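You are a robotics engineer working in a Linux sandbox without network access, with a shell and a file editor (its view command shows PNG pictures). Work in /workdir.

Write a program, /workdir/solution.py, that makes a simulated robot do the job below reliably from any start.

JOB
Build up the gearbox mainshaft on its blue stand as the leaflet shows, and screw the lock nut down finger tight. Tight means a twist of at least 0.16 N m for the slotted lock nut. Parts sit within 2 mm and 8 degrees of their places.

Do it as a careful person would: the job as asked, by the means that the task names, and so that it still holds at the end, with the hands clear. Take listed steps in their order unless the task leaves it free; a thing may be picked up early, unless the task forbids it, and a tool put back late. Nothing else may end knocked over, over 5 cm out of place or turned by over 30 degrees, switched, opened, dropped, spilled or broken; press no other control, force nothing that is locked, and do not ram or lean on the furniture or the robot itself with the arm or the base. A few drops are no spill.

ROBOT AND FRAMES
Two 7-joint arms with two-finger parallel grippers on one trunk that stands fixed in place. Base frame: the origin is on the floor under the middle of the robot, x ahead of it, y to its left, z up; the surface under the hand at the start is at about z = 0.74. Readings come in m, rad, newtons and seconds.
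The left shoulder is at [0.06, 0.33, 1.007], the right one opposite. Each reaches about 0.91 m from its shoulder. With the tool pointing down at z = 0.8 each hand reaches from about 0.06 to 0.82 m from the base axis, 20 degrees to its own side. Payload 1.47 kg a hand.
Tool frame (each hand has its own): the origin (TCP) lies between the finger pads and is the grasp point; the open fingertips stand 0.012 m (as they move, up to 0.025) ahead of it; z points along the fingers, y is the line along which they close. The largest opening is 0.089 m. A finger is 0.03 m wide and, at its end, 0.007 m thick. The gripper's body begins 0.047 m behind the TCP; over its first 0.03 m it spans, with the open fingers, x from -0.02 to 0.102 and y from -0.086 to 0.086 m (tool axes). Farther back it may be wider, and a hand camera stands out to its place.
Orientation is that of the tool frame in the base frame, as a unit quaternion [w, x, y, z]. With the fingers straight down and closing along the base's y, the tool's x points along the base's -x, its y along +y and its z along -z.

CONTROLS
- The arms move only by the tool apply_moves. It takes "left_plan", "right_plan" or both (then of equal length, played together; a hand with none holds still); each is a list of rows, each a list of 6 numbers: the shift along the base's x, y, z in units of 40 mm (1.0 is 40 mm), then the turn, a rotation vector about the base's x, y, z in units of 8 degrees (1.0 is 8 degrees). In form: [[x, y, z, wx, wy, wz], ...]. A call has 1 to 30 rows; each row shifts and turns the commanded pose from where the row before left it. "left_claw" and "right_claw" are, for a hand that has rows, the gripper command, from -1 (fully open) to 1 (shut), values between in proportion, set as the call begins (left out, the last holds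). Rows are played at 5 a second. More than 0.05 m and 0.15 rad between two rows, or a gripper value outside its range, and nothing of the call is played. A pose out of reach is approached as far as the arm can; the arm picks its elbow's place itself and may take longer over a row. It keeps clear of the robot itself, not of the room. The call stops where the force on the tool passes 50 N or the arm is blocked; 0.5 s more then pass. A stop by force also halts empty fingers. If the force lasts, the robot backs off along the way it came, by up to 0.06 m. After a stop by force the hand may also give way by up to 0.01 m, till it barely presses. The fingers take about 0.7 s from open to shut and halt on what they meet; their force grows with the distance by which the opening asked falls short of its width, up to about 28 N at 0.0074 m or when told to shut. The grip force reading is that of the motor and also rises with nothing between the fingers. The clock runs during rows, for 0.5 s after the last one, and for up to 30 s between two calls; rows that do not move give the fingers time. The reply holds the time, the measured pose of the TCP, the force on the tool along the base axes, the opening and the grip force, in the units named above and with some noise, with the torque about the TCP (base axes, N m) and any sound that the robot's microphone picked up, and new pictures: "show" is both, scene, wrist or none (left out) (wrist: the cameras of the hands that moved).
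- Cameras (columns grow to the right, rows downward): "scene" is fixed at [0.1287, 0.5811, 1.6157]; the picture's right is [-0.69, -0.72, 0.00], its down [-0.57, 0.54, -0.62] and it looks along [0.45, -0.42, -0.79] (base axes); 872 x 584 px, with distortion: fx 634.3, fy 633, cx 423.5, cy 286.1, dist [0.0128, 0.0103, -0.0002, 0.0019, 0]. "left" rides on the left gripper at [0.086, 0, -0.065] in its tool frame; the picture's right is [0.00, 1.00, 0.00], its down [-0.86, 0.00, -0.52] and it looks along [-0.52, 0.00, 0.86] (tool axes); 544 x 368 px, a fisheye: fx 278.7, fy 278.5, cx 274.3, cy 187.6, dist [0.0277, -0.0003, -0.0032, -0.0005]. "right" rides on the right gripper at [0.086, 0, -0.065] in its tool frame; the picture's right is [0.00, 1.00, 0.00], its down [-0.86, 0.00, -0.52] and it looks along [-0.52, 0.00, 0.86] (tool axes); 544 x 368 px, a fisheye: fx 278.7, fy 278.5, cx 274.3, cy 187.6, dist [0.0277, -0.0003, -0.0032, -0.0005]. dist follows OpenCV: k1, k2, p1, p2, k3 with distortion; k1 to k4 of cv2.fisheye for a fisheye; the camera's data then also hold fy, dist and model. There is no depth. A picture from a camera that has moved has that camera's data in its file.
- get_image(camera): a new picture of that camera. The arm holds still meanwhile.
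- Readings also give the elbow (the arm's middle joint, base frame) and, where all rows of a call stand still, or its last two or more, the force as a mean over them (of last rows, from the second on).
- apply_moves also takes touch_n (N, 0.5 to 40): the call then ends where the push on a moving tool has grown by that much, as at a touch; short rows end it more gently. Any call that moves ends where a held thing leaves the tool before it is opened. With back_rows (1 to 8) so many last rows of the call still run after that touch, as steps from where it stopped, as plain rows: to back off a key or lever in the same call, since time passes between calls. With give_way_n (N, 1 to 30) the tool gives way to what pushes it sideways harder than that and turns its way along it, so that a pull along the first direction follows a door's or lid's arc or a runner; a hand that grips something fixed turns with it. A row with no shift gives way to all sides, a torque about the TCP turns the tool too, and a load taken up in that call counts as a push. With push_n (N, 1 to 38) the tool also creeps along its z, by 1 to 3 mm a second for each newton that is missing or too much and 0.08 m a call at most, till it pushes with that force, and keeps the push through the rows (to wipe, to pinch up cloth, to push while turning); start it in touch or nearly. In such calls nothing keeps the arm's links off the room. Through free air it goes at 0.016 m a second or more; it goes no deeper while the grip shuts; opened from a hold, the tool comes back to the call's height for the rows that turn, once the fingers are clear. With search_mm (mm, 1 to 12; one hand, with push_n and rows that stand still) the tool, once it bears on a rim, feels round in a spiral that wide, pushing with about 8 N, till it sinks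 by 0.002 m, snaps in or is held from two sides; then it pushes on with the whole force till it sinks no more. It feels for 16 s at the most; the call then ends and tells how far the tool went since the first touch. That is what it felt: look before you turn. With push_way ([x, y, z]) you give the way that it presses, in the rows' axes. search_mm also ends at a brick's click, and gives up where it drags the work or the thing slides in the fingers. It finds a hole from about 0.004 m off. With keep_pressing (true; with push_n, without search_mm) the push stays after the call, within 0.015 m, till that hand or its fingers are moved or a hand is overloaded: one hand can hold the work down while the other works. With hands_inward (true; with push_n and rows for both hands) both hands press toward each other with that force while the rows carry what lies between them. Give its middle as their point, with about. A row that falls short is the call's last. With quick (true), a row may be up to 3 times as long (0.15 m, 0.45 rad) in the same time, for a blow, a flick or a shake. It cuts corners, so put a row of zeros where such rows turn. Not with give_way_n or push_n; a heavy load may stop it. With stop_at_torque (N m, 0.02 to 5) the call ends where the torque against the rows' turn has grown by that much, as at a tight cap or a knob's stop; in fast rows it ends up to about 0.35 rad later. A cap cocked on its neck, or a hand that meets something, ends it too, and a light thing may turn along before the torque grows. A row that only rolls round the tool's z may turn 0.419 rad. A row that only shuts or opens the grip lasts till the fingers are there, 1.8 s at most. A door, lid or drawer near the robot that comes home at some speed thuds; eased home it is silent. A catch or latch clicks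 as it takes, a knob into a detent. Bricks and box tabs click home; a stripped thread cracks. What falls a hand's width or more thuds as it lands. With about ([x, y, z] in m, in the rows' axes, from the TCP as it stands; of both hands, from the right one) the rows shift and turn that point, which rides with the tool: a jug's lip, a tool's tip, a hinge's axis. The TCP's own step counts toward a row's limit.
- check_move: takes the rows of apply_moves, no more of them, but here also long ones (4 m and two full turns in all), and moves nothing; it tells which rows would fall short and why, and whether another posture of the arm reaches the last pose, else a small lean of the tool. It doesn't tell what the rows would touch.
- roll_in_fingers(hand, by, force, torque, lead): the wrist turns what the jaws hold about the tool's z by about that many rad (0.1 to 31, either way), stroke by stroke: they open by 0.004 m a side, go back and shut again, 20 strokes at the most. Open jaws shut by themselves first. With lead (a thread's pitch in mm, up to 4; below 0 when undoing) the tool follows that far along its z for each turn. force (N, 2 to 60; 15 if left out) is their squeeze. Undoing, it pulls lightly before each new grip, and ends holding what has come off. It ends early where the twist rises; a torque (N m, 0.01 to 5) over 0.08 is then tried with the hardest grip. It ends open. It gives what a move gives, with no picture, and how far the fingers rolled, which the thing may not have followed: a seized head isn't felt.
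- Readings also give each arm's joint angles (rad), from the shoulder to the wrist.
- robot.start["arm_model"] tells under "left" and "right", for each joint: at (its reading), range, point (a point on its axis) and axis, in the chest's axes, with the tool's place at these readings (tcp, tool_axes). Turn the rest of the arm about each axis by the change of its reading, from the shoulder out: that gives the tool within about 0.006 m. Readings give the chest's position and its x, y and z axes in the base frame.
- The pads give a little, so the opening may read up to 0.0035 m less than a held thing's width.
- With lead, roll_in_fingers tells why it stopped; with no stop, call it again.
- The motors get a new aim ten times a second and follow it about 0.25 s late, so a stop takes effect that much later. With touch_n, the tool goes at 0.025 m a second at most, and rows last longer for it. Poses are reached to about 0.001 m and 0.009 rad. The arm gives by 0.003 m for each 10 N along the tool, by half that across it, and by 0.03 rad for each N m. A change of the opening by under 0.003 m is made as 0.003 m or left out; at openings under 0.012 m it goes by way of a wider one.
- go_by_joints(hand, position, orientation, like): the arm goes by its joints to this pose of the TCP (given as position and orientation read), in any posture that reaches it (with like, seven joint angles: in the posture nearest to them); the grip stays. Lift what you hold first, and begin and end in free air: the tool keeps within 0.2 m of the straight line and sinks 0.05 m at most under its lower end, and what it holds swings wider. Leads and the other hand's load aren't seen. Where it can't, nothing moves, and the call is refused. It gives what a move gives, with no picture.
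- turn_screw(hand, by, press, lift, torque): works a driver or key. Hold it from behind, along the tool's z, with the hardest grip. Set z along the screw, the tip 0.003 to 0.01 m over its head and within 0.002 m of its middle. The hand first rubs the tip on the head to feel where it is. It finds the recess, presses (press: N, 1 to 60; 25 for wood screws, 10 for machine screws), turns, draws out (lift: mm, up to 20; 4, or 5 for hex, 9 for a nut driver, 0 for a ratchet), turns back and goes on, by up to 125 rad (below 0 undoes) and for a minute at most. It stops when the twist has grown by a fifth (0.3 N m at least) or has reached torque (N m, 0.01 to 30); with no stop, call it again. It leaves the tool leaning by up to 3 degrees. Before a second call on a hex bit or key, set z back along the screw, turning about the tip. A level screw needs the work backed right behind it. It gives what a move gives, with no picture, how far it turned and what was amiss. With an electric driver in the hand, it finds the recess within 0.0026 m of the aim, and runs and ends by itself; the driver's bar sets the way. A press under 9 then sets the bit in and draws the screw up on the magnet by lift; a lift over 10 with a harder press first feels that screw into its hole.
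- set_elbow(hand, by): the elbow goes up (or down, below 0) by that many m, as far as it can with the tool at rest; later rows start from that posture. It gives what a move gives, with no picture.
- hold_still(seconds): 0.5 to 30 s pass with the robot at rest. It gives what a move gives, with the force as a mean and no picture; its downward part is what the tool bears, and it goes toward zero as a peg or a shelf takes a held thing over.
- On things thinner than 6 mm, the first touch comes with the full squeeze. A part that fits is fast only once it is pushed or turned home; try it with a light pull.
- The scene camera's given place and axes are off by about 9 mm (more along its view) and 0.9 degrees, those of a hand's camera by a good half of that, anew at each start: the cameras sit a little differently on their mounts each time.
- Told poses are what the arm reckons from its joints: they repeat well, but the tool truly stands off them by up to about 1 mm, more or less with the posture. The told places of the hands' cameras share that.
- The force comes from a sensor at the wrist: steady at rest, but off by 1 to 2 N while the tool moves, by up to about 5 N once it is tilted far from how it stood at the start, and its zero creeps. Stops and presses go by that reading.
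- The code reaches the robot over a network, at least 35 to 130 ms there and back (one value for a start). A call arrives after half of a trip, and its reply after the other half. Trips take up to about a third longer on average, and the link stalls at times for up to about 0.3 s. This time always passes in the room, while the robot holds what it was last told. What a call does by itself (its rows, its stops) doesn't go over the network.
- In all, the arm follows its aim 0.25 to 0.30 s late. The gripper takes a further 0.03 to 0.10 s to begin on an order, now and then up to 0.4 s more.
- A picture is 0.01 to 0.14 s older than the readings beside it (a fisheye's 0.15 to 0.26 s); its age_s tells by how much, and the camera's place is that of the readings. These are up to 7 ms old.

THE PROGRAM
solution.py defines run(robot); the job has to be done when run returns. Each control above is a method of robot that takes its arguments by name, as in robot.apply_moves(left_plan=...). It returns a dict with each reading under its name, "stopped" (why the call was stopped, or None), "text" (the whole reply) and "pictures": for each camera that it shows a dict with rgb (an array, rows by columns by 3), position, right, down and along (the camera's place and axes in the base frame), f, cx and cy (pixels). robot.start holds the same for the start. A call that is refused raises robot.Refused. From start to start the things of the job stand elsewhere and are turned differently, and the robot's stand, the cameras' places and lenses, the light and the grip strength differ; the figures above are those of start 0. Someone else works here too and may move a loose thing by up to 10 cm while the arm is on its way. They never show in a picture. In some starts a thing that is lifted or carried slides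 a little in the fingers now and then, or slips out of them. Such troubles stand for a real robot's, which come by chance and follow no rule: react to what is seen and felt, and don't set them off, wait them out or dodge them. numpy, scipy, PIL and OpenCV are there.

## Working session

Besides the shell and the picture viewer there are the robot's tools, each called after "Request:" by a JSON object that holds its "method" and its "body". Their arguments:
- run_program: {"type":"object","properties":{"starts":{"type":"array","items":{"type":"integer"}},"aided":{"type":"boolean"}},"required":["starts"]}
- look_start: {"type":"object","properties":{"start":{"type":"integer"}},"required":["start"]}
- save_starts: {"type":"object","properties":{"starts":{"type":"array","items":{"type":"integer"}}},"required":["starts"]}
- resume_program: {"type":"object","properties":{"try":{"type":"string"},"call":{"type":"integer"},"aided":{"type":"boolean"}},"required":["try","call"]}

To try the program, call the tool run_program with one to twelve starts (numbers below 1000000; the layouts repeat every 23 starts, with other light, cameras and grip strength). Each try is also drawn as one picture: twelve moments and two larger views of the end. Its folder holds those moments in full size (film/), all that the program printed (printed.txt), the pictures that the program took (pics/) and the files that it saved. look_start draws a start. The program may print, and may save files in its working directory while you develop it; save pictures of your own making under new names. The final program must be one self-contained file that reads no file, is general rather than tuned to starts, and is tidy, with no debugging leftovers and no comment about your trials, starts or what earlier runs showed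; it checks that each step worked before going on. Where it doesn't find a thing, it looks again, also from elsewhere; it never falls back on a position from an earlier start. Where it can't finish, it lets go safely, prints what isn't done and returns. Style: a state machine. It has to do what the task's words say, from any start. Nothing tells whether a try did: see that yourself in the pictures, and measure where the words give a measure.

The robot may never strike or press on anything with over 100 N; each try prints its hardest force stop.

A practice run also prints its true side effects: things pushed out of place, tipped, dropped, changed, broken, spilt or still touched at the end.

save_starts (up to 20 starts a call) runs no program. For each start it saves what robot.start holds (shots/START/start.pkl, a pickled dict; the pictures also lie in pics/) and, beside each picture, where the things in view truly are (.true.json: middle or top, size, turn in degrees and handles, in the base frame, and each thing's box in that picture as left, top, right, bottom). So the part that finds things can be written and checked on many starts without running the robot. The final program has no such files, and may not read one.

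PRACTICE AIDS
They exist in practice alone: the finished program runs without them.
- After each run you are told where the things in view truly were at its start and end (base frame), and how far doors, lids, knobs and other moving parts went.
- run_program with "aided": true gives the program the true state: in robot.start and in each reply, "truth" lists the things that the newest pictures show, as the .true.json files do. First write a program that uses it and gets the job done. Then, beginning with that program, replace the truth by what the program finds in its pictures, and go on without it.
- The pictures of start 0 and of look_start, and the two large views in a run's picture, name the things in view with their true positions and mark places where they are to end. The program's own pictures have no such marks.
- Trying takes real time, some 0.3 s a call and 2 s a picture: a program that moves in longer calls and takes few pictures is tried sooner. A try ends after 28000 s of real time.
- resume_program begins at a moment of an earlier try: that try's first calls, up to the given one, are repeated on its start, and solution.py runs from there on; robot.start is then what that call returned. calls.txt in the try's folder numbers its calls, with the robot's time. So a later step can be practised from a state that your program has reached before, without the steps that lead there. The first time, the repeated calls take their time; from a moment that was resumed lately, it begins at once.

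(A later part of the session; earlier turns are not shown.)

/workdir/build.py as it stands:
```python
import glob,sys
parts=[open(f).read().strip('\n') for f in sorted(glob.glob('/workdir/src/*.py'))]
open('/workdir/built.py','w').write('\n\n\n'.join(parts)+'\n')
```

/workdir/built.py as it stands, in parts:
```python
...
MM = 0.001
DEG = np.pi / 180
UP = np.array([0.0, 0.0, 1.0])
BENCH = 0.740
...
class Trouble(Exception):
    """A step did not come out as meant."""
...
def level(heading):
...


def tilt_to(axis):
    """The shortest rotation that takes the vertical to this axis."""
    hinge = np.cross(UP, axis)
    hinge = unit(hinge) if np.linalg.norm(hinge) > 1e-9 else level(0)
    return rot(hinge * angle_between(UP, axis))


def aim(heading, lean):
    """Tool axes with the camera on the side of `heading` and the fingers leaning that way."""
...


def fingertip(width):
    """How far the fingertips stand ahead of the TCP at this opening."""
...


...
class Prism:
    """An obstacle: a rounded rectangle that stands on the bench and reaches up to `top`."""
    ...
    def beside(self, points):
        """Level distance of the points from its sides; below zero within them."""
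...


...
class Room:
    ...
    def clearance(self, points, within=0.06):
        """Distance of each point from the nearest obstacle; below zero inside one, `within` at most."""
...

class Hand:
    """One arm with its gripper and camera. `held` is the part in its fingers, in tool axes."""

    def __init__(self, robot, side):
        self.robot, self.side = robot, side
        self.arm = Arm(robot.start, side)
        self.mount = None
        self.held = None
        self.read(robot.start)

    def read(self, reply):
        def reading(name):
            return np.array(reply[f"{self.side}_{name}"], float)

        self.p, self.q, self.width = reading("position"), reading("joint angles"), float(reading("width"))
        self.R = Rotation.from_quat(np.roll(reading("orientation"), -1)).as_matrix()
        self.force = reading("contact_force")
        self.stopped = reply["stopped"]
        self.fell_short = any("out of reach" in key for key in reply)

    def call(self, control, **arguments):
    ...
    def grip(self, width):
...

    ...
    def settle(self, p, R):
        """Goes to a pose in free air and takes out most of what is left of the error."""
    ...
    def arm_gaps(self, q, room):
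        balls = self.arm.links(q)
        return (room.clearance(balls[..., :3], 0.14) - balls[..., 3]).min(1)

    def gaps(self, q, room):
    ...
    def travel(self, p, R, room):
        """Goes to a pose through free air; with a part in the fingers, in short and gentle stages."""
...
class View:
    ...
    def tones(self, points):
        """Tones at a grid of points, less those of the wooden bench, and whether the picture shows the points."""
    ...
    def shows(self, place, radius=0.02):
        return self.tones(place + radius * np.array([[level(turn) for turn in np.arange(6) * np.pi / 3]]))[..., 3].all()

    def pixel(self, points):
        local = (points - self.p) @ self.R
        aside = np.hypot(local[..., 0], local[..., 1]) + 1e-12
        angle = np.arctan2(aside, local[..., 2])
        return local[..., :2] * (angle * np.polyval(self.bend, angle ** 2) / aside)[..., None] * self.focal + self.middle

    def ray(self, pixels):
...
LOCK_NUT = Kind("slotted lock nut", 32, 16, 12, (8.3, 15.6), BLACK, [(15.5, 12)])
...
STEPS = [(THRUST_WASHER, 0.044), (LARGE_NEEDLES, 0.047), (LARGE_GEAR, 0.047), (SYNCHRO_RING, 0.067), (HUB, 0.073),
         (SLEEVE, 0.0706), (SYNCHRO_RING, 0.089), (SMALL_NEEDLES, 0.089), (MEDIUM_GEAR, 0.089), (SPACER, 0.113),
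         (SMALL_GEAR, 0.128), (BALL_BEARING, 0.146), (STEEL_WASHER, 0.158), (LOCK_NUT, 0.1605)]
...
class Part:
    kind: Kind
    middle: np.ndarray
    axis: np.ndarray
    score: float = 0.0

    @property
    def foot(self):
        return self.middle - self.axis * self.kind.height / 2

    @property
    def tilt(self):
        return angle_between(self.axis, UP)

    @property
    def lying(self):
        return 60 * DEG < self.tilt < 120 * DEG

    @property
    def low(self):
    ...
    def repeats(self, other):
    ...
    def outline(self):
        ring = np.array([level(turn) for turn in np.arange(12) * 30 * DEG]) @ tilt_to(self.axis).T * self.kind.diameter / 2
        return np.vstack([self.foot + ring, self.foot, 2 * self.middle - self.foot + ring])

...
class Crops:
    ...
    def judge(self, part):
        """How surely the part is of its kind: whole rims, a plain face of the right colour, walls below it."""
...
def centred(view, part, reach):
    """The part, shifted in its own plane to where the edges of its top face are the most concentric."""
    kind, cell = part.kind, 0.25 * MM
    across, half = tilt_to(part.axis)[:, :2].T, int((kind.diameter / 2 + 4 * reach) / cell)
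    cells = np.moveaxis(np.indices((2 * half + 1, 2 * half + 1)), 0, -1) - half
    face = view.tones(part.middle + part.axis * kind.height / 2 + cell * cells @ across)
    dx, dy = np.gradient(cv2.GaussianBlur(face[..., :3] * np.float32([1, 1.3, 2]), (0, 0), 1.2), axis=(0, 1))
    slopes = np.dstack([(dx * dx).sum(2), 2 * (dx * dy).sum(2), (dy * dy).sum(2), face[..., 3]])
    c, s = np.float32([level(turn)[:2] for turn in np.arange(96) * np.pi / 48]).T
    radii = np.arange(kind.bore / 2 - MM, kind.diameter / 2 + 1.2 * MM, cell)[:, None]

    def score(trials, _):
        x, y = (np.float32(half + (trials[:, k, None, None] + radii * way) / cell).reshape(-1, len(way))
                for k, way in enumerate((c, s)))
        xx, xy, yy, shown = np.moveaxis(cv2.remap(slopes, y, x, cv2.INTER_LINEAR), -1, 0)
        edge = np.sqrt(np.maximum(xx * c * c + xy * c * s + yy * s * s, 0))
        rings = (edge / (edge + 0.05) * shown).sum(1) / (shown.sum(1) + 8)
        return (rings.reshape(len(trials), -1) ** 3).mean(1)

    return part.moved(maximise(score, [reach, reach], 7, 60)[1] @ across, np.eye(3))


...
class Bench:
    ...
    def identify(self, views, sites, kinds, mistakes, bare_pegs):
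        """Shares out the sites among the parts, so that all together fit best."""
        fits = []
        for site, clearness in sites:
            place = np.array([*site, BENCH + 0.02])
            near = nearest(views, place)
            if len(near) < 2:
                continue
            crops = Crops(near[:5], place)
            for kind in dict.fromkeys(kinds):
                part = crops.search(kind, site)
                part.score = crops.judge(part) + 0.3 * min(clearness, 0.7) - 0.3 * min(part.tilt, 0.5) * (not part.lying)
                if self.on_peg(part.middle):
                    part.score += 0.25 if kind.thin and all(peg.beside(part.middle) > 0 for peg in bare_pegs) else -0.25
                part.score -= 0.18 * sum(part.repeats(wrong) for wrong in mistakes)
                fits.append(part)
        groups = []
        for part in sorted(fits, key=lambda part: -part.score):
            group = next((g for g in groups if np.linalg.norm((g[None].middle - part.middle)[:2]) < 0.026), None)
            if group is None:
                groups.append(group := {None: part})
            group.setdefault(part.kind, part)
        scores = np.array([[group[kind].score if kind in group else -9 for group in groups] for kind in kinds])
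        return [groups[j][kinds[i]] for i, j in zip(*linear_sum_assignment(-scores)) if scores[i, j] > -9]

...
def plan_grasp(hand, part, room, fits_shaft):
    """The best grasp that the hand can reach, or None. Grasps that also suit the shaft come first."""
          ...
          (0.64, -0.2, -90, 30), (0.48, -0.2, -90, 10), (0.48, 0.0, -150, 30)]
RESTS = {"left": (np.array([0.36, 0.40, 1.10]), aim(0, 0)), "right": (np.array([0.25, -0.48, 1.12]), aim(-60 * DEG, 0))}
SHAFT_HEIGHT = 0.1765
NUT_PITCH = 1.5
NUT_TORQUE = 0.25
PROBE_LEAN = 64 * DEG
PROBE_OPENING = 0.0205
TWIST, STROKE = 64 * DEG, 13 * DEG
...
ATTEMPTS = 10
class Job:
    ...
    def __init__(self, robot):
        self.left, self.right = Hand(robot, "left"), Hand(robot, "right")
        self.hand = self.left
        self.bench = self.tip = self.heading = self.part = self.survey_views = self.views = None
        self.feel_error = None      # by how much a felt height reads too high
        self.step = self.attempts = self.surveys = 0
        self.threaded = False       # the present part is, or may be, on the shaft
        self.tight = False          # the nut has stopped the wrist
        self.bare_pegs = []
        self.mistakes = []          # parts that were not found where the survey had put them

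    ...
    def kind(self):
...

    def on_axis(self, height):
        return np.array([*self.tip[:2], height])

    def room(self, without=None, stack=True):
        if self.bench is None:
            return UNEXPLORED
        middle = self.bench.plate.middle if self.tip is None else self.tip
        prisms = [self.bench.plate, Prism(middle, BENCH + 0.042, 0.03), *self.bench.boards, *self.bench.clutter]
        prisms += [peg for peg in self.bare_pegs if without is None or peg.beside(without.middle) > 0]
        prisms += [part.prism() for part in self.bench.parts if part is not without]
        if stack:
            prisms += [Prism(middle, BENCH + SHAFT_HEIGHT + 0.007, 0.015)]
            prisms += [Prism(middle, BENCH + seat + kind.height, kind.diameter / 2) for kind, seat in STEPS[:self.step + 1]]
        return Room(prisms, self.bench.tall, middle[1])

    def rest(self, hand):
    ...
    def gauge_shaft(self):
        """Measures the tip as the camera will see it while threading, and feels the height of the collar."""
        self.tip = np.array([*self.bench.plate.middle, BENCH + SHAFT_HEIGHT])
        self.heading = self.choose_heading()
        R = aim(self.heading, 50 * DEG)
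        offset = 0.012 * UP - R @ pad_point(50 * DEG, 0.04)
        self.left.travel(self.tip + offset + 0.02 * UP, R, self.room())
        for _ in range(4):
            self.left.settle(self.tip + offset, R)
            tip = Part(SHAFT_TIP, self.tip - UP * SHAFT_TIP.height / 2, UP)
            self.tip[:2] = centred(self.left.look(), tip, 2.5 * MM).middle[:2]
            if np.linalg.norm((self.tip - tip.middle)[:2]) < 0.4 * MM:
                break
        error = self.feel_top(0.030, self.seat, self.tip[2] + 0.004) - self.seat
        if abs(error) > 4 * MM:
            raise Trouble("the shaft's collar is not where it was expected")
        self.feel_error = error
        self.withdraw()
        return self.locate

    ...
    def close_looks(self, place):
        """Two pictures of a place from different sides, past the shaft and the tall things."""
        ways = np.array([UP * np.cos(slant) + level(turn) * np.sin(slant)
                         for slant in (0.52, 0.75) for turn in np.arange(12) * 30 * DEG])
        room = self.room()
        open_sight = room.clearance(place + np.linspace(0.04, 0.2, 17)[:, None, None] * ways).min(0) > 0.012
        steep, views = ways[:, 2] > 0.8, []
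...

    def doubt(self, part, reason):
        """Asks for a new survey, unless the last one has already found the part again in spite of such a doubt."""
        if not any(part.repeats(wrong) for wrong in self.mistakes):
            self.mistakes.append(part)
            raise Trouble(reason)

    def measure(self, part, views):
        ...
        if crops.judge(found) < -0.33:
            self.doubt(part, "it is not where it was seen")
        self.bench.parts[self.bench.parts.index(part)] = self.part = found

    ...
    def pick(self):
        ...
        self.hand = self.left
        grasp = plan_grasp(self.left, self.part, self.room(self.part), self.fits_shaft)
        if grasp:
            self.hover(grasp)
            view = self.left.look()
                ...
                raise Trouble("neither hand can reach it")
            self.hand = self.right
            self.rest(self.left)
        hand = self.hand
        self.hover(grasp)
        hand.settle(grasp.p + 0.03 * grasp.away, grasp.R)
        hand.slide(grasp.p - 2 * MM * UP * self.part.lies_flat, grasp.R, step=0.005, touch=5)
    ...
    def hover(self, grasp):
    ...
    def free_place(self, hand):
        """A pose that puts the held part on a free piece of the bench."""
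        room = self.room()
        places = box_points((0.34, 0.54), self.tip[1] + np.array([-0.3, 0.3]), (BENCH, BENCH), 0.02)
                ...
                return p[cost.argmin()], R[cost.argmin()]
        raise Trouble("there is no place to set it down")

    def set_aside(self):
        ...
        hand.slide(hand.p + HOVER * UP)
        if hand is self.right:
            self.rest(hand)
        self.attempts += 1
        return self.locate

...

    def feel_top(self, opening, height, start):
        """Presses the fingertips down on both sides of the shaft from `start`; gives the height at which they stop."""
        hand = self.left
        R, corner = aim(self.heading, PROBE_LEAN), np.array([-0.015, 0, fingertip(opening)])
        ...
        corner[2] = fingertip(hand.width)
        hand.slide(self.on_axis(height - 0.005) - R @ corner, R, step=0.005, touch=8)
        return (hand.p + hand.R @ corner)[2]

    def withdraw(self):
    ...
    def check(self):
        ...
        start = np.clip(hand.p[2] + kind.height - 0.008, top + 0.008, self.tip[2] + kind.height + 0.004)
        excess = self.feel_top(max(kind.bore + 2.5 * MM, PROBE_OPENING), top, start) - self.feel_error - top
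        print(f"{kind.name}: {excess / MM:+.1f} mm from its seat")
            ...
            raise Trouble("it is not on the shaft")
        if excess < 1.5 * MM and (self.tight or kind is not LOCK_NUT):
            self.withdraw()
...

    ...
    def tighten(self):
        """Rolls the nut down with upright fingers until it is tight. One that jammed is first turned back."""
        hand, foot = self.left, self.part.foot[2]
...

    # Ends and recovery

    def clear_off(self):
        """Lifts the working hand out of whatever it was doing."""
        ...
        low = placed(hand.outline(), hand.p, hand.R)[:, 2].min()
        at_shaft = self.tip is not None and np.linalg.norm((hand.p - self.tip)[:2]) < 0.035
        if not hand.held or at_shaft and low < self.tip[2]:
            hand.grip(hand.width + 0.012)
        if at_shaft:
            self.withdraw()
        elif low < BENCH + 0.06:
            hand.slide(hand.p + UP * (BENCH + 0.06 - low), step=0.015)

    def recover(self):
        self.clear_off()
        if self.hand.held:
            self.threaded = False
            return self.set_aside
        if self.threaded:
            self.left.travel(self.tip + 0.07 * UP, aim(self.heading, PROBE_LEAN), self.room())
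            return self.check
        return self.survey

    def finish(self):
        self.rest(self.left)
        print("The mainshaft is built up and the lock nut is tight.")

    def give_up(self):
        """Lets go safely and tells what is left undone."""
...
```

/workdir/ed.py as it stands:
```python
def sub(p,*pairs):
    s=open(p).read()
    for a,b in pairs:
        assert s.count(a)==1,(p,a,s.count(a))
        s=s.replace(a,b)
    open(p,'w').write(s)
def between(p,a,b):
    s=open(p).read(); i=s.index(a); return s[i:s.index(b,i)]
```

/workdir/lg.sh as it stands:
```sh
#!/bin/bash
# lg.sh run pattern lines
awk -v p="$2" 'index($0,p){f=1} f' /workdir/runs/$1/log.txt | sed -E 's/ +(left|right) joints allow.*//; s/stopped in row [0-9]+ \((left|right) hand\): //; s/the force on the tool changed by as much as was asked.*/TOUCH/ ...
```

```bash
cd /workdir && ./lg.sh 024_start53 '== thread step 0' 64 200 | grep -v "go_by\|hold_s"; grep -h "   in hand" runs/02[34]*/log.txt | sed -E 's/.*in hand (.*) at .*err \[(.*)\] true tilt ([0-9]+).*/\1|\2|\3/' | awk -F'|' '{split($2,e," "); if ($3>2 || e[3]>1.5 || e[3]<-1.5 || e[1]^2+e[2]^2>4.5) print}' | head -30
```

```text
== thread step 0 bronze thrust washer attempts 0 t=121 cpu=27 real=176
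  #84 t=127.6 [0.0, 0.0, -23.7], 'n': 3} -> p=[0.6413 0.1877 0.95  ] w=0.0472 F=[-0.1  0.3  0. ] T=[ 0.01 -0.02  0.02] 
   before  [-0.0128  0.      0.0194] [ 0.8495 -0.     -0.5276]
  #86 image left (pic 19)
   in hand bronze thrust washer at [0.639  0.1778 0.9294] tilt 0.2 score 0.45 | err [-1.   0.8 -0.6] true tilt 0 yaw -133.0 held [-0.0125  0.0005  0.0198] [ 0.8495  0.0001 -0.5275]
  #87 t=129.5 [0.6, 0.1, 0.0, 0.0, -0.2, 0.1], 'n': 1} -> p=[0.6414 0.1878 0.9503] w=0.0472 F=[-0.2  0.2  0.1] T=[ 0.03 -0.03  0.03] 
  #88 t=131.2 {'touch_n': 5, 'd': [0.0, 0.0, -145.7], 'n': 30} -> p=[0.6415 0.1878 0.9211] w=0.0164 F=[-1.2  0.1  0.4] T=[ 0.03 -0.26  0.26] the held thing left the tool; the commanded pose is now the
!! work_down: the bronze thrust washer slipped out of the fingers
!! thread: the bronze thrust washer slipped out of the fingers
== recover step 0 bronze thrust washer attempts 1 t=131 cpu=27 real=194
  #89 t=132.2 {'left_claw': 0.36036036036036034, 'd': [0.0, 0.0, 0.0], 'n': 1} -> p=[0.6416 0.1877 0.9211] w=0.0283 F=[-0.1 -0.1  0.3] T=[ 0.04 -0.02  0.01] 
  #90 t=133.1 [0.0, 0.0, 56.3], 'n': 2} -> p=[0.6418 0.188  0.9769] w=0.0283 F=[-0.3  0.2  0. ] T=[ 0.   -0.03  0.03] 
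== check step 0 bronze thrust washer attempts 1 t=134 cpu=27 real=197
  #92 t=134.8 [0.0, 0.0, 0.0], 'n': 1} -> p=[0.6395 0.1779 0.9865] w=0.0283 F=[-0.4  0.4  0.1] T=[-0.02 -0.04  0.04] 
  #93 t=136.0 [2.9, 15.5, -38.7, 0.0, -0.2, -0.0], 'n': 3} -> p=[0.6431 0.1936 0.9476] w=0.0283 F=[-0.2  0.1  0.4] T=[ 0.05 -0.03  0.03] 
  #94 t=136.8 [-0.5, -0.2, 0.1, 0.1, 0.1, 0.0], 'n': 1} -> p=[0.6421 0.1938 0.948 ] w=0.0283 F=[-0.1  0.2  0.3] T=[ 0.02 -0.02  0.02] 
  #95 t=137.6 {'left_claw': 0.3581081081081081, 'd': [0.0, 0.0, 0.0], 'n': 1} -> p=[0.6421 0.1937 0.9478] w=0.0283 F=[-0.1  0.2  0.3] T=[ 0.03 -0.03  0.02] 
  #96 t=142.6 {'touch_n': 8, 'd': [0.3, -0.3, -141.5, 0.1, 0.2, 0.0], 'n': 29} -> p=[0.6427 0.193  0.8514] w=0.0283 F=[-0.5 -0.1  0.8] T=[ 0.02 -0.03  0.04] TOUCH
  #97 t=143.7 {'touch_n': 8, 'd': [-0.3, 0.4, -45.1, 0.2, -0.0, 0.2], 'n': 10} -> p=[0.642  0.193  0.8513] w=0.0283 F=[-0.2  0.   1.2] T=[ 0.01 -0.02  0.  ] TOUCH
== reseat step 0 bronze thrust washer attempts 2 t=144 cpu=27 real=204
  #98 t=144.5 [0.0, 0.0, 6.0], 'n': 1} -> p=[0.6417 0.1933 0.8565] w=0.0283 F=[-0.1  0.1  0.1] T=[ 0.01 -0.02  0.  ] 
  #99 t=145.7 {'left_claw': -0.4414414414414414, 'd': [0.0, 0.0, 0.0], 'n': 1} -> p=[0.6418 0.1933 0.8566] w=0.0644 F=[-0.1  0.2  0.2] T=[ 0.01 -0.02  0.01] 
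  #100 t=146.7 [-0.4, -5.5, 1.5, 6.0, -1.0, 0.1], 'n': 2} -> p=[0.6416 0.1885 0.8589] w=0.0644 F=[-0.1  0.2 -0.2] T=[-0.03 -0.02  0.  ] 
  #101 t=147.4 [-0.1, -0.5, -0.6, -0.1, -0.1, -0.2], 'n': 1} -> p=[0.6414 0.1869 0.8579] w=0.0644 F=[-0.1  0.2  0.1] T=[-0.01 -0.03  0.01] 
  #102 t=148.2 [0.0, 0.6, 0.1, -0.1, 0.0, 0.1], 'n': 1} -> p=[0.6416 0.1881 0.858 ] w=0.0644 F=[-0.2  0.2  0.2] T=[ 0.01 -0.03  0.02] 
  #103 t=149.4 {'touch_n': 5, 'd': [-0.2, -0.3, -11.9, -0.1, -0.1, 0.2], 'n': 3} -> p=[0.6416 0.1877 0.8462] w=0.0644 F=[0.  0.  0.2] T=[ 0.03 -0.02  0.  ] 
  #104 t=151.1 {'left_claw': 1.0, 'd': [0.0, 0.0, 0.0], 'n': 1} -> p=[0.6417 0.1878 0.8462] w=0.0480 F=[0.  0.  0.1] T=[ 0.01 -0.02  0.01] 
  #105 t=152.1 {'touch_n': 15, 'd': [0.0, 0.0, 3.0], 'n': 2} -> p=[0.6415 0.1876 0.8495] w=0.0480 F=[-0.2  0.1 -0.2] T=[ 0.01 -0.02  0.01] 
   before  [-0.012   0.      0.0193] [ 0.8471 -0.     -0.5315]
  #107 image left (pic 20)
   in hand bronze thrust washer at [0.6388 0.1773 0.8288] tilt 0.0 score 0.07 | err [-1.2  0.3 -0.2] true tilt 19 yaw -144.0 held [-0.0116  0.0009  0.0199] [ 0.8471 -0.     -0.5315]
  #108 t=154.1 {'touch_n': 12, 'd': [0.9, 0.7, 0.0, 0.0, 0.0, -0.3], 'n': 1} -> p=[0.6414 0.1879 0.8488] w=0.0480 F=[-0.2  0.2  0. ] T=[ 0.02 -0.03  0.02] 
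  #109 t=155.0 {'touch_n': 5, 'd': [0.0, 0.0, -44.9], 'n': 9} -> p=[0.6422 0.1873 0.8489] w=0.0480 F=[-0.2 -0.1 -0.2] T=[ 0.01 -0.03  0.02] TOUCH
  #110 t=156.1 {'touch_n': 5, 'd': [-0.8, 0.6, -45.0, -0.1, 0.1, 0.0], 'n': 10} -> p=[0.642  0.1875 0.8484] w=0.0480 F=[-0.3  0.  -0.2] T=[ 0.01 -0.04  0.03] TOUCH
  #111 t=157.8 {'about': [-0.0027829784746732367, -0.010323105034304197, -0.021904480152953654], 'give_way_n': 2, 'push_n': 5, 'push_way': [0, 0, -1], 'd': [0.0, 0.0, 0.0, 0.0, 0.0, 13.0], 'n': 6} -> 
  #112 t=159.6 {'about': [-0.0002640854587210306, -0.01082172415299068, -0.021838916244584672], 'give_way_n': 2, 'push_n': 5, 'push_way': [0, 0, -1], 'd': [0.0, 0.0, 0.0, 0.0, 0.0, 13.0], 'n': 6} -> p
  #113 t=161.4 {'about': [0.0021455775084464612, -0.010610284080842025, -0.021838866417238645], 'give_way_n': 2, 'push_n': 5, 'push_way': [0, 0, -1], 'd': [0.0, 0.0, 0.0, 0.0, 0.0, -13.0], 'n': 6} -> 
  #114 t=163.2 {'about': [-0.0001331810856378679, -0.010822553470975216, -0.021839695892507893], 'give_way_n': 2, 'push_n': 5, 'push_way': [0, 0, -1], 'd': [0.0, 0.0, 0.0, 0.0, 0.0, -13.0], 'n': 6} ->
  #115 t=164.9 {'about': [-0.0025542399466694787, -0.01043795203926648, -0.021877905133529718], 'give_way_n': 2, 'push_n': 5, 'push_way': [0, 0, -1], 'd': [0.0, 0.0, 0.0, 0.0, 0.0, 13.0], 'n': 6} -> p
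  #116 t=166.2 {'touch_n': 5, 'd': [0.0, 0.0, -33.4], 'n': 7} -> p=[0.6396 0.1884 0.8301] w=0.0480 F=[-0.5  0.2  0.5] T=[ 0.01 -0.03  0.  ] TOUCH
  #117 t=167.3 {'touch_n': 5, 'd': [-0.2, 0.1, -26.2, -0.0, 0.1, 0.1], 'n': 6} -> p=[0.6396 0.1884 0.8301] w=0.0480 F=[-0.3  0.2  0.5] T=[ 0.   -0.02  0.  ] TOUCH
  #118 t=169.1 {'about': [-0.0002988901294167512, -0.010795150833009248, -0.021851615516799483], 'give_way_n': 2, 'push_n': 5, 'push_way': [0, 0, -1], 'd': [0.0, 0.0, 0.0, 0.0, 0.0, 13.0], 'n': 6} -> 
  #119 t=170.9 {'about': [0.0022775037045045243, -0.01058826507113711, -0.021836193284778815], 'give_way_n': 2, 'push_n': 5, 'push_way': [0, 0, -1], 'd': [0.0, 0.0, 0.0, 0.0, 0.0, -13.0], 'n': 6} -> p
  #120 t=172.2 {'touch_n': 5, 'd': [0.0, 0.0, -16.4], 'n': 4} -> p=[0.6399 0.1869 0.8055] w=0.0480 F=[-3.  -2.   3.4] T=[-0.04 -0.04  0.03] 
   foot over seat -0.4 True
  #121 t=174.1 {'left_claw': -0.4414414414414414, 'd': [0.0, 0.0, 0.0], 'n': 1} -> p=[0.6399 0.187  0.8055] w=0.0636 F=[-0.5  0.3  0.4] T=[ 0.03 -0.05  0.06] 
== check step 0 bronze thrust washer attempts 2 t=174 cpu=27 real=248
  #122 t=175.0 [0.0, 0.0, 20.9], 'n': 2} -> p=[0.64   0.188  0.8244] w=0.0636 F=[-0.5  0.2  0.3] T=[ 0.02 -0.04  0.04] 
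  #123 t=176.4 [2.4, 5.4, 0.4, -6.2, 0.5, -13.0], 'n': 4} -> p=[0.6428 0.1928 0.8253] w=0.0636 F=[-0.4  0.2  0.4] T=[ 0.04 -0.05  0.05] 
  #124 t=177.2 [-0.3, 0.4, -0.3, 0.1, -0.1, -0.1], 'n': 1} -> p=[0.642  0.1939 0.8249] w=0.0636 F=[-0.4  0.2  0.4] T=[ 0.04 -0.05  0.05] 
  #125 t=178.0 [0.3, -0.4, -0.1, 0.1, -0.1, -0.1], 'n': 1} -> p=[0.6424 0.1926 0.825 ] w=0.0636 F=[-0.4  0.2  0.3] T=[ 0.03 -0.04  0.05] 
  #126 t=178.8 [0.0, 0.5, -0.1, 0.1, 0.2, 0.3], 'n': 1} -> p=[0.6427 0.1931 0.824 ] w=0.0636 F=[-0.6  0.2  0.3] T=[ 0.03 -0.05  0.08] 
  #127 t=180.0 {'left_claw': 0.3581081081081081, 'd': [0.0, 0.0, 0.0], 'n': 1} -> p=[0.6427 0.1936 0.8247] w=0.0289 F=[-0.5  0.2  0.4] T=[ 0.04 -0.06  0.07] 
  #128 t=181.7 {'touch_n': 8, 'd': [-0.3, -0.3, -18.4, 0.1, -0.2, -0.1], 'n': 4} -> p=[0.6421 0.1925 0.8109] w=0.0289 F=[-0.8  0.6  1.7] T=[ 0.01 -0.02  0.04] TOUCH
  #129 t=182.8 {'touch_n': 8, 'd': [0.3, 0.8, -4.6, 0.2, 0.0, 0.0], 'n': 1} -> p=[0.6422 0.1924 0.811 ] w=0.0289 F=[-0.6  0.4  2. ] T=[ 0.04 -0.02  0.06] TOUCH
  #130 t=184.6 [0.0, 0.0, 164.9], 'n': 6} -> p=[0.6422 0.1935 0.975 ] w=0.0289 F=[-0.5  0.1  0. ] T=[ 0.01 -0.05  0.06] 
large needle bearing|-0.4  2.1  0.1|0
large needle bearing|-2.4  0.1 -0.1|2
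large gear|-0.9  1.4  1.7|1
splined hub|-1.2  1.   2.4|1
brass synchro ring|-1.   0.9  0.8|4
large needle bearing|-2.5  0.4 -0.2|0
brass synchro ring| 0.4  0.9 -2.2|11
medium gear|-1.   0.5 -0.5|5
slotted lock nut|-0.1 -0.1  4.3|1
large needle bearing|-0.6  2.3 -0.6|0
brass synchro ring|-0.3  0.8  0.5|3
small needle bearing|-0.6  0.1  0.1|4
black spacer|0.1 1.3 0.2|3
brass synchro ring| 1.  -0.5  2. |3
ball bearing| 1.  -0.4  4.3|1
bronze thrust washer|-1.2  0.3 -0.2|19
large needle bearing|-2.5  1.7 -0.5|0
large gear|-1.   0.7 -1.6|1
splined hub|-0.8  1.5  3.4|0
large needle bearing|-2.   1.1  0.2|0
large gear|-0.1  1.4  1.7|0
slotted lock nut| 0.4  1.1 -0.3|3
large needle bearing|-2.3  4.4 -0.1|0
large needle bearing|-2.1 -0.5  0.3|1
```

```bash
cd /workdir && cat > e1.py <<'E'
from ed import *
sub('src/d_hand.py',
('''class Hand:
''','''RESTS = {"left": (np.array([0.36, 0.40, 1.10]), aim(0, 0)),
         "right": (np.array([0.25, -0.48, 1.12]), aim(-60 * DEG, 0))}


class Hand:
'''),
('''        self.mount = None
''','''        self.neighbour = Prism(RESTS["right" if side == "left" else "left"][0], 1.5, radius=0.12)
        self.mount = None
'''),
('''        self.force = reading("contact_force")
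        self.stopped = reply["stopped"]
''','''        self.stopped, self.rolled = reply["stopped"], abs(reply.get("fingers rolled", 0.0))
'''),
('''        return (room.clearance(balls[..., :3], 0.14) - balls[..., 3]).min(1)
''','''        return (np.minimum(room.clearance(balls[..., :3], 0.14), self.neighbour.beside(balls)) - balls[..., 3]).min(1)
'''))
p='src/i_job.py'
sub(p,
(between(p,'RESTS = ','SHAFT_HEIGHT ='),''),
('''        self.bench = self.tip = self.heading = self.part = self.survey_views = self.views = None
''','''        self.bench = self.tip = self.heading = self.part = self.grasp = self.survey_views = self.views = None
'''),
('''    def on_axis(self, height):
''','''    @property
    def at_shaft(self):
        return self.tip is not None and np.linalg.norm((self.hand.p - self.tip)[:2]) < 0.035

    def on_axis(self, height):
'''),
('''    def doubt(self, part, reason):
        """Asks for a new survey, unless the last one has already found the part again in spite of such a doubt."""
        if not any(part.repeats(wrong) for wrong in self.mistakes):
''','''    def doubt(self, part, reason, grave=False):
        """Asks for a new survey, unless the doubt is slight and the last survey found the part again in spite of it."""
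        if grave or not any(part.repeats(wrong) for wrong in self.mistakes):
'''),
('''            self.doubt(part, "it is not where it was seen")
''','''            self.doubt(part, "it is not where it was seen", grave=found.score < 0.09)
'''),
('''        hand = self.hand
        self.hover(grasp)
''','''        hand, self.grasp = self.hand, grasp
        self.hover(grasp)
'''),
('''        """A pose that puts the held part on a free piece of the bench."""
''','''        """A pose that puts the held part on a free piece of the bench, or else back where it was taken."""
'''),
('''        raise Trouble("there is no place to set it down")
''','''        return self.grasp.p, self.grasp.R
'''),
('''    def feel_top(self, opening, height, start):
        """Presses the fingertips down on both sides of the shaft from `start`; gives the height at which they stop."""
''','''    def feel_top(self, opening, start, end):
        """Presses the fingertips down on both sides of the shaft, between two heights; gives that at which they stop."""
'''),
('self.on_axis(height - 0.005) - R @ corner','self.on_axis(end) - R @ corner'),
('self.feel_top(0.030, self.seat, self.tip[2] + 0.004)','self.feel_top(0.030, self.tip[2] + 0.004, self.seat - 0.006)'),
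(between(p,'''        excess = self.feel_top(max''','''        if excess < 1.5'''),
'''        felt = self.feel_top(max(kind.bore + 2.5 * MM, PROBE_OPENING), start, top - (0.005 if kind.thin else 0.010))
        excess = felt - self.feel_error - top
        if excess < -(1.7 if kind.thin else 7) * MM:
            print(f"{kind.name}: it is not on the shaft")
            self.withdraw()
            self.attempts, self.threaded = self.attempts + 1, False
            return self.survey
        print(f"{kind.name}: {excess / MM:+.1f} mm from its seat")
        self.threaded = True
'''),
(between(p,'''        """Rolls the nut down''','''    # Ends and'''),
'''        """Rolls the nut down with upright fingers until a new grip turns it no further. One that jammed first goes back."""
        hand, foot, opening = self.left, self.part.foot[2] , LOCK_NUT.diameter + 0.014
        self.withdraw()
        hand.grip(opening)
        hand.travel(self.tip + 0.06 * UP, aim(self.heading, 0), self.room())
        turns = [-6] * self.tight + [31] * 8
        self.tight = False
        for turn in turns:
            R, lead = tilt_to(-hand.R[:, 2]).T @ hand.R, np.copysign(NUT_PITCH, turn)
            hand.settle(self.on_axis(max(foot, self.seat) + 4 * MM + fingertip(LOCK_NUT.diameter)), R)
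            hand.call("roll_in_fingers", hand="left", by=turn, force=15, torque=NUT_TORQUE, lead=float(lead))
            foot -= lead * MM * hand.rolled / (2 * np.pi)
            self.tight = turn > 0 and "torque" in (hand.stopped or "") and hand.rolled < 0.5
            hand.grip(opening)
            if self.tight:
                break
        self.withdraw()
        return self.check

'''.replace('[2] ,','[2],')),
('''        at_shaft = self.tip is not None and np.linalg.norm((hand.p - self.tip)[:2]) < 0.035
        if not hand.held or at_shaft and low < self.tip[2]:
''','''        if not hand.held or self.at_shaft and low < self.tip[2]:
'''),
('''        if at_shaft:
            self.withdraw()
        elif low < BENCH + 0.06:
''','''        if self.at_shaft:
            self.withdraw()
        elif low < BENCH + 0.05:
'''),
(between(p,'    def recover(self):','    def finish'),
'''    def recover(self):
        """Sets down what is still held. Feels for a part that may be on the shaft; otherwise looks for it anew."""
        self.clear_off()
        if self.hand.held:
            self.threaded = False
            return self.set_aside
        if self.hand is self.right:
            self.rest(self.right)
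            self.hand = self.left
        if self.feel_error is not None and (self.threaded or self.at_shaft or self.attempts == ATTEMPTS // 2):
            self.left.travel(self.tip + 0.07 * UP, aim(self.heading, PROBE_LEAN), self.room())
            return self.check
        return self.survey

'''),
('''        if hand is self.right:
            self.rest(hand)
''','''        if hand is self.right:
            self.rest(hand)
            self.hand = self.left
'''),
('''        self.hand = self.left
        grasp = plan_grasp(self.left, self.part, self.room(self.part), self.fits_shaft)
        if grasp:
''','''        grasp = plan_grasp(self.left, self.part, self.room(self.part), self.fits_shaft)
        if grasp:
'''),
('''            self.hand = self.right
            self.rest(self.left)
''','''            self.rest(self.left)
            self.hand = self.right
'''),
)
E
python3 e1.py && python3 build.py && python3 -c "import built" && grep -n "\.force" src/*.py; awk 'length>120{print FILENAME": "FNR": "length}' src/*.py; python3 -m pyflakes built.py 2>&1 | head
```

```text
src/e_view.py: 44: 121
src/f_fit.py: 124: 123
src/g_chart.py: 103: 121
src/i_job.py: 66: 124
src/i_job.py: 368: 121
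src/i_job.py: 429: 124
python3.13: No module named pyflakes
```

```bash
cd /workdir && ./lg.sh 023_start25 'brass synchro ring slipped' 140 200 | grep "^!!\|^==\|measure\|in hand\|found brass" | head -20; grep -h "measure.*true tilt \(1[0-9][0-9]\|[4-9][0-9]\)" runs/02*/log.txt | cut -c1-170 | sort | uniq | head; cat t17.py | head -50; cat t22.py
```

```text
!! thread: the brass synchro ring slipped out of the fingers
== recover step 3 brass synchro ring attempts 1 t=365 cpu=58 real=475
== survey step 3 brass synchro ring attempts 1 t=366 cpu=58 real=476
   found brass synchro ring [ 0.6987 -0.1156  0.7592] 3 0.56
   found brass synchro ring [0.7216 0.2317 0.7433] 3 0.29
== locate step 3 brass synchro ring attempts 1 t=409 cpu=74 real=533
   measure brass synchro ring at [0.7214 0.2318 0.743 ] tilt 0.0 score 0.48 | err [-0.6 -0.2  0. ] true tilt 0 yaw -22.0
== pick step 3 brass synchro ring attempts 1 t=435 cpu=75 real=550
   measure brass synchro ring at [0.7214 0.2318 0.743 ] tilt 0.0 score 0.48 | err [-0.6 -0.2  0. ] true tilt 0 yaw -22.0
== set_aside step 3 brass synchro ring attempts 1 t=449 cpu=75 real=562
!! set_aside: there is no place to set it down
== recover step 3 brass synchro ring attempts 2 t=449 cpu=75 real=562
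== set_aside step 3 brass synchro ring attempts 2 t=450 cpu=75 real=564
!! set_aside: there is no place to set it down
== recover step 3 brass synchro ring attempts 3 t=450 cpu=75 real=564
== set_aside step 3 brass synchro ring attempts 3 t=450 cpu=75 real=564
!! set_aside: there is no place to set it down
== recover step 3 brass synchro ring attempts 4 t=450 cpu=75 real=564
== set_aside step 3 brass synchro ring attempts 4 t=450 cpu=75 real=564
!! set_aside: there is no place to set it down
   measure large needle bearing at [0.3804 0.1198 0.756 ] tilt 90.0 score 0.13 | err [-0.6  0.8  0. ] true tilt 90 yaw -45.0
   measure large needle bearing at [0.3808 0.1201 0.756 ] tilt 90.0 score 0.14 | err [-0.2  1.1  0. ] true tilt 90 yaw -45.0
   measure large needle bearing at [0.5626 0.0614 0.756 ] tilt 90.0 score 0.14 | err [-1.4  1.4  0. ] true tilt 90 yaw -94.0
   measure large needle bearing at [0.5627 0.0615 0.756 ] tilt 90.0 score 0.13 | err [-1.3  1.5  0. ] true tilt 90 yaw -94.0
   measure small needle bearing at [0.4406 0.227  0.754 ] tilt 90.0 score 0.42 | err [ 0.6 -1.   0. ] true tilt 90 yaw 15.0
   measure small needle bearing at [0.4407 0.2269 0.754 ] tilt 90.0 score 0.40 | err [ 0.7 -1.1  0. ] true tilt 90 yaw 15.0
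   measure small needle bearing at [0.7134 0.2556 0.754 ] tilt 90.0 score 0.32 | err [0.4 0.6 0. ] true tilt 90 yaw 93.0
   measure small needle bearing at [0.7137 0.2558 0.754 ] tilt 90.0 score 0.28 | err [0.7 0.8 0. ] true tilt 90 yaw 93.0
from data import *
class Rb:
    def __init__(s,st): s.start=st
for s in STARTS[int(sys.argv[1])::2]:
    st=pickle.load(open(f'shots/{s}/start.pkl','rb')); st.setdefault('stopped',None); J=Job(Rb(st)); J.bench=B=pickle.load(open(f'cache/bench{s}.pkl','rb')); d=load(s)
    for p in B.parts: p.kind=[k for k,_ in STEPS if k.name==p.kind.name][0]
    J.tip=np.array([*B.plate.middle,.9165]); out=[]; t0=time.process_time()
    try: J.heading=J.choose_heading()
    except Trouble as e: print(e); J.heading=0
    for i in range(14):
        J.step=i; part=min([p for p in B.parts if p.kind is J.kind],key=lambda p:np.linalg.norm(p.middle-J.tip))
        c=part.middle; vs=min(d['parts'],key=lambda t:np.linalg.norm(t['centre']-c))['views']*(s>0)
        if len(vs)<2: vs=vs+sorted([v for v in d['survey'] if v.shows(c)],key=lambda v:np.linalg.norm(v.p-c))[:3]
        try: J.measure(part,vs); part=J.part
        except Trouble: out.append(f'LOST({i},{len(vs)})')
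        j=Crops(vs,part.middle).judge(part)
        if j<-.15: out.append(f'j{i}={j:.2f}')
        g=plan_grasp(J.left,part,J.room(part),J.fits_shaft); tag=''
        if not g: g=plan_grasp(J.right,part,J.room(part),lambda h:True); tag='R'
        if not g: out.append(f'NONE({i},{c.round(2)})')
        else:
            lean=np.arctan2(g.held.axis[0],-g.held.axis[2])/DEG
            if tag or g.cost>1.1: out.append(f'{tag}{i}:l{lean:.0f}c{g.cost:.1f}t{part.tilt/DEG:.0f}{c[:2].round(2)}')
        B.parts.remove(part)
    print(s,round(J.heading/DEG),round(time.process_time()-t0),*out)
from rl import *
class Rb:
    def __init__(s,st): s.start=st
def job(s):
    st=pickle.load(open(f'shots/{s}/start.pkl','rb')); st.setdefault('stopped',None); J=Job(Rb(st)); J.bench=B=pickle.load(open(f'cache/bench{s}.pkl','rb'))
    for p in B.parts: p.kind=[k for k,_ in STEPS if k.name==p.kind.name][0]
    B.pegs=(PEGS@rot(UP*B.boards[1].yaw).T)[:,:2]+B.boards[1].middle; J.tip=np.array([*B.plate.middle,.9165]); return J
if __name__=='__main__':
  ims=[]
  for s,nm in ((11,'large needle'),(13,'small needle')):
    J=job(s); B=J.bench; d=load(s); J.step=1 if s==11 else 7
    part=[p for p in B.parts if p.kind is J.kind][0]; t=[t for t in d['parts'] if nm in t['name']][0]
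    print(s,part.middle,part.axis,part.score,t['centre'],t['yaw'],'tip',J.tip,'board',[b.beside(part.middle) for b in B.boards],'plate',B.plate.beside(part.middle))
    print(sorted((round(float(p.prism().beside(part.middle)),3),p.kind.name) for p in B.parts)[:4],sorted(round(float(c.beside(part.middle)),3) for c in B.clutter)[:3])
    vs=t['views']+sorted([v for v in d['survey'] if v.shows(part.middle)],key=lambda v:np.linalg.norm(v.p-part.middle))[:3]
    for v in vs[:5]:
        im,to=crop(v,part.middle,.14,216); ring(im,to,part.foot,part.kind.diameter/2,(255,0,0),part.axis); ims.append(im)
  sheet(ims,5)
```

```bash
cd /workdir && cat > e2.py <<'E'
from ed import *
sub('src/e_view.py',('''        return local[..., :2] * (angle * np.polyval(self.bend, angle ** 2) / aside)[..., None] * self.focal + self.middle
''','''        bent = angle * np.polyval(self.bend, angle ** 2)
        return local[..., :2] * (bent / aside)[..., None] * self.focal + self.middle
'''))
sub('src/f_fit.py',('''        ring = np.array([level(turn) for turn in np.arange(12) * 30 * DEG]) @ tilt_to(self.axis).T * self.kind.diameter / 2
''','''        ring = circle(12) @ tilt_to(self.axis).T * self.kind.diameter / 2
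'''),
('''np.float32([level(turn)[:2] for turn in np.arange(96) * np.pi / 48]).T''','''np.float32(circle(96)[:, :2]).T'''))
sub('src/e_view.py',('''self.tones(place + radius * np.array([[level(turn) for turn in np.arange(6) * np.pi / 3]]))''','''self.tones(place + radius * circle(6)[None])'''))
sub('src/a_basics.py',('''def tilt_to(axis):''','''def circle(count):
    """So many level unit vectors, evenly spread."""
    return np.array([level(turn) for turn in np.arange(count) * 2 * np.pi / count])


def tilt_to(axis):'''))
sub('src/g_chart.py',('''                part.score = crops.judge(part) + 0.3 * min(clearness, 0.7) - 0.3 * min(part.tilt, 0.5) * (not part.lying)
''','''                crooked = 0 if part.lying else min(part.tilt, 0.5)
                part.score = crops.judge(part) + 0.3 * min(clearness, 0.7) - 0.3 * crooked
'''))
sub('src/i_job.py',('''            prisms += [Prism(middle, BENCH + seat + kind.height, kind.diameter / 2) for kind, seat in STEPS[:self.step + 1]]
''','''            prisms += [Prism(middle, BENCH + seat + kind.height, kind.diameter / 2)
                       for kind, seat in STEPS[:self.step + 1]]
'''),
('''Presses the fingertips down on both sides of the shaft, between two heights; gives that at which they stop.''','''Lowers the fingertips on both sides of the shaft between two heights; gives that at which they stop.'''),
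('''Rolls the nut down with upright fingers until a new grip turns it no further. One that jammed first goes back.''','''Rolls the nut down until a new grip turns it no further. One that has jammed is first turned back.'''),
('''        ways = np.array([UP * np.cos(slant) + level(turn) * np.sin(slant)
                         for slant in (0.52, 0.75) for turn in np.arange(12) * 30 * DEG])
''','''        ways = np.vstack([UP * np.cos(slant) + circle(12) * np.sin(slant) for slant in (0.52, 0.75)])
'''))
E
python3 e2.py && python3 build.py && python3 -c "import built" && awk 'length>120{print FILENAME": "FNR": "length}' src/*.py; cp solution.py stub.py; cp built.py solution.py; cp built.py v1.py
```

```text
(no output)
```

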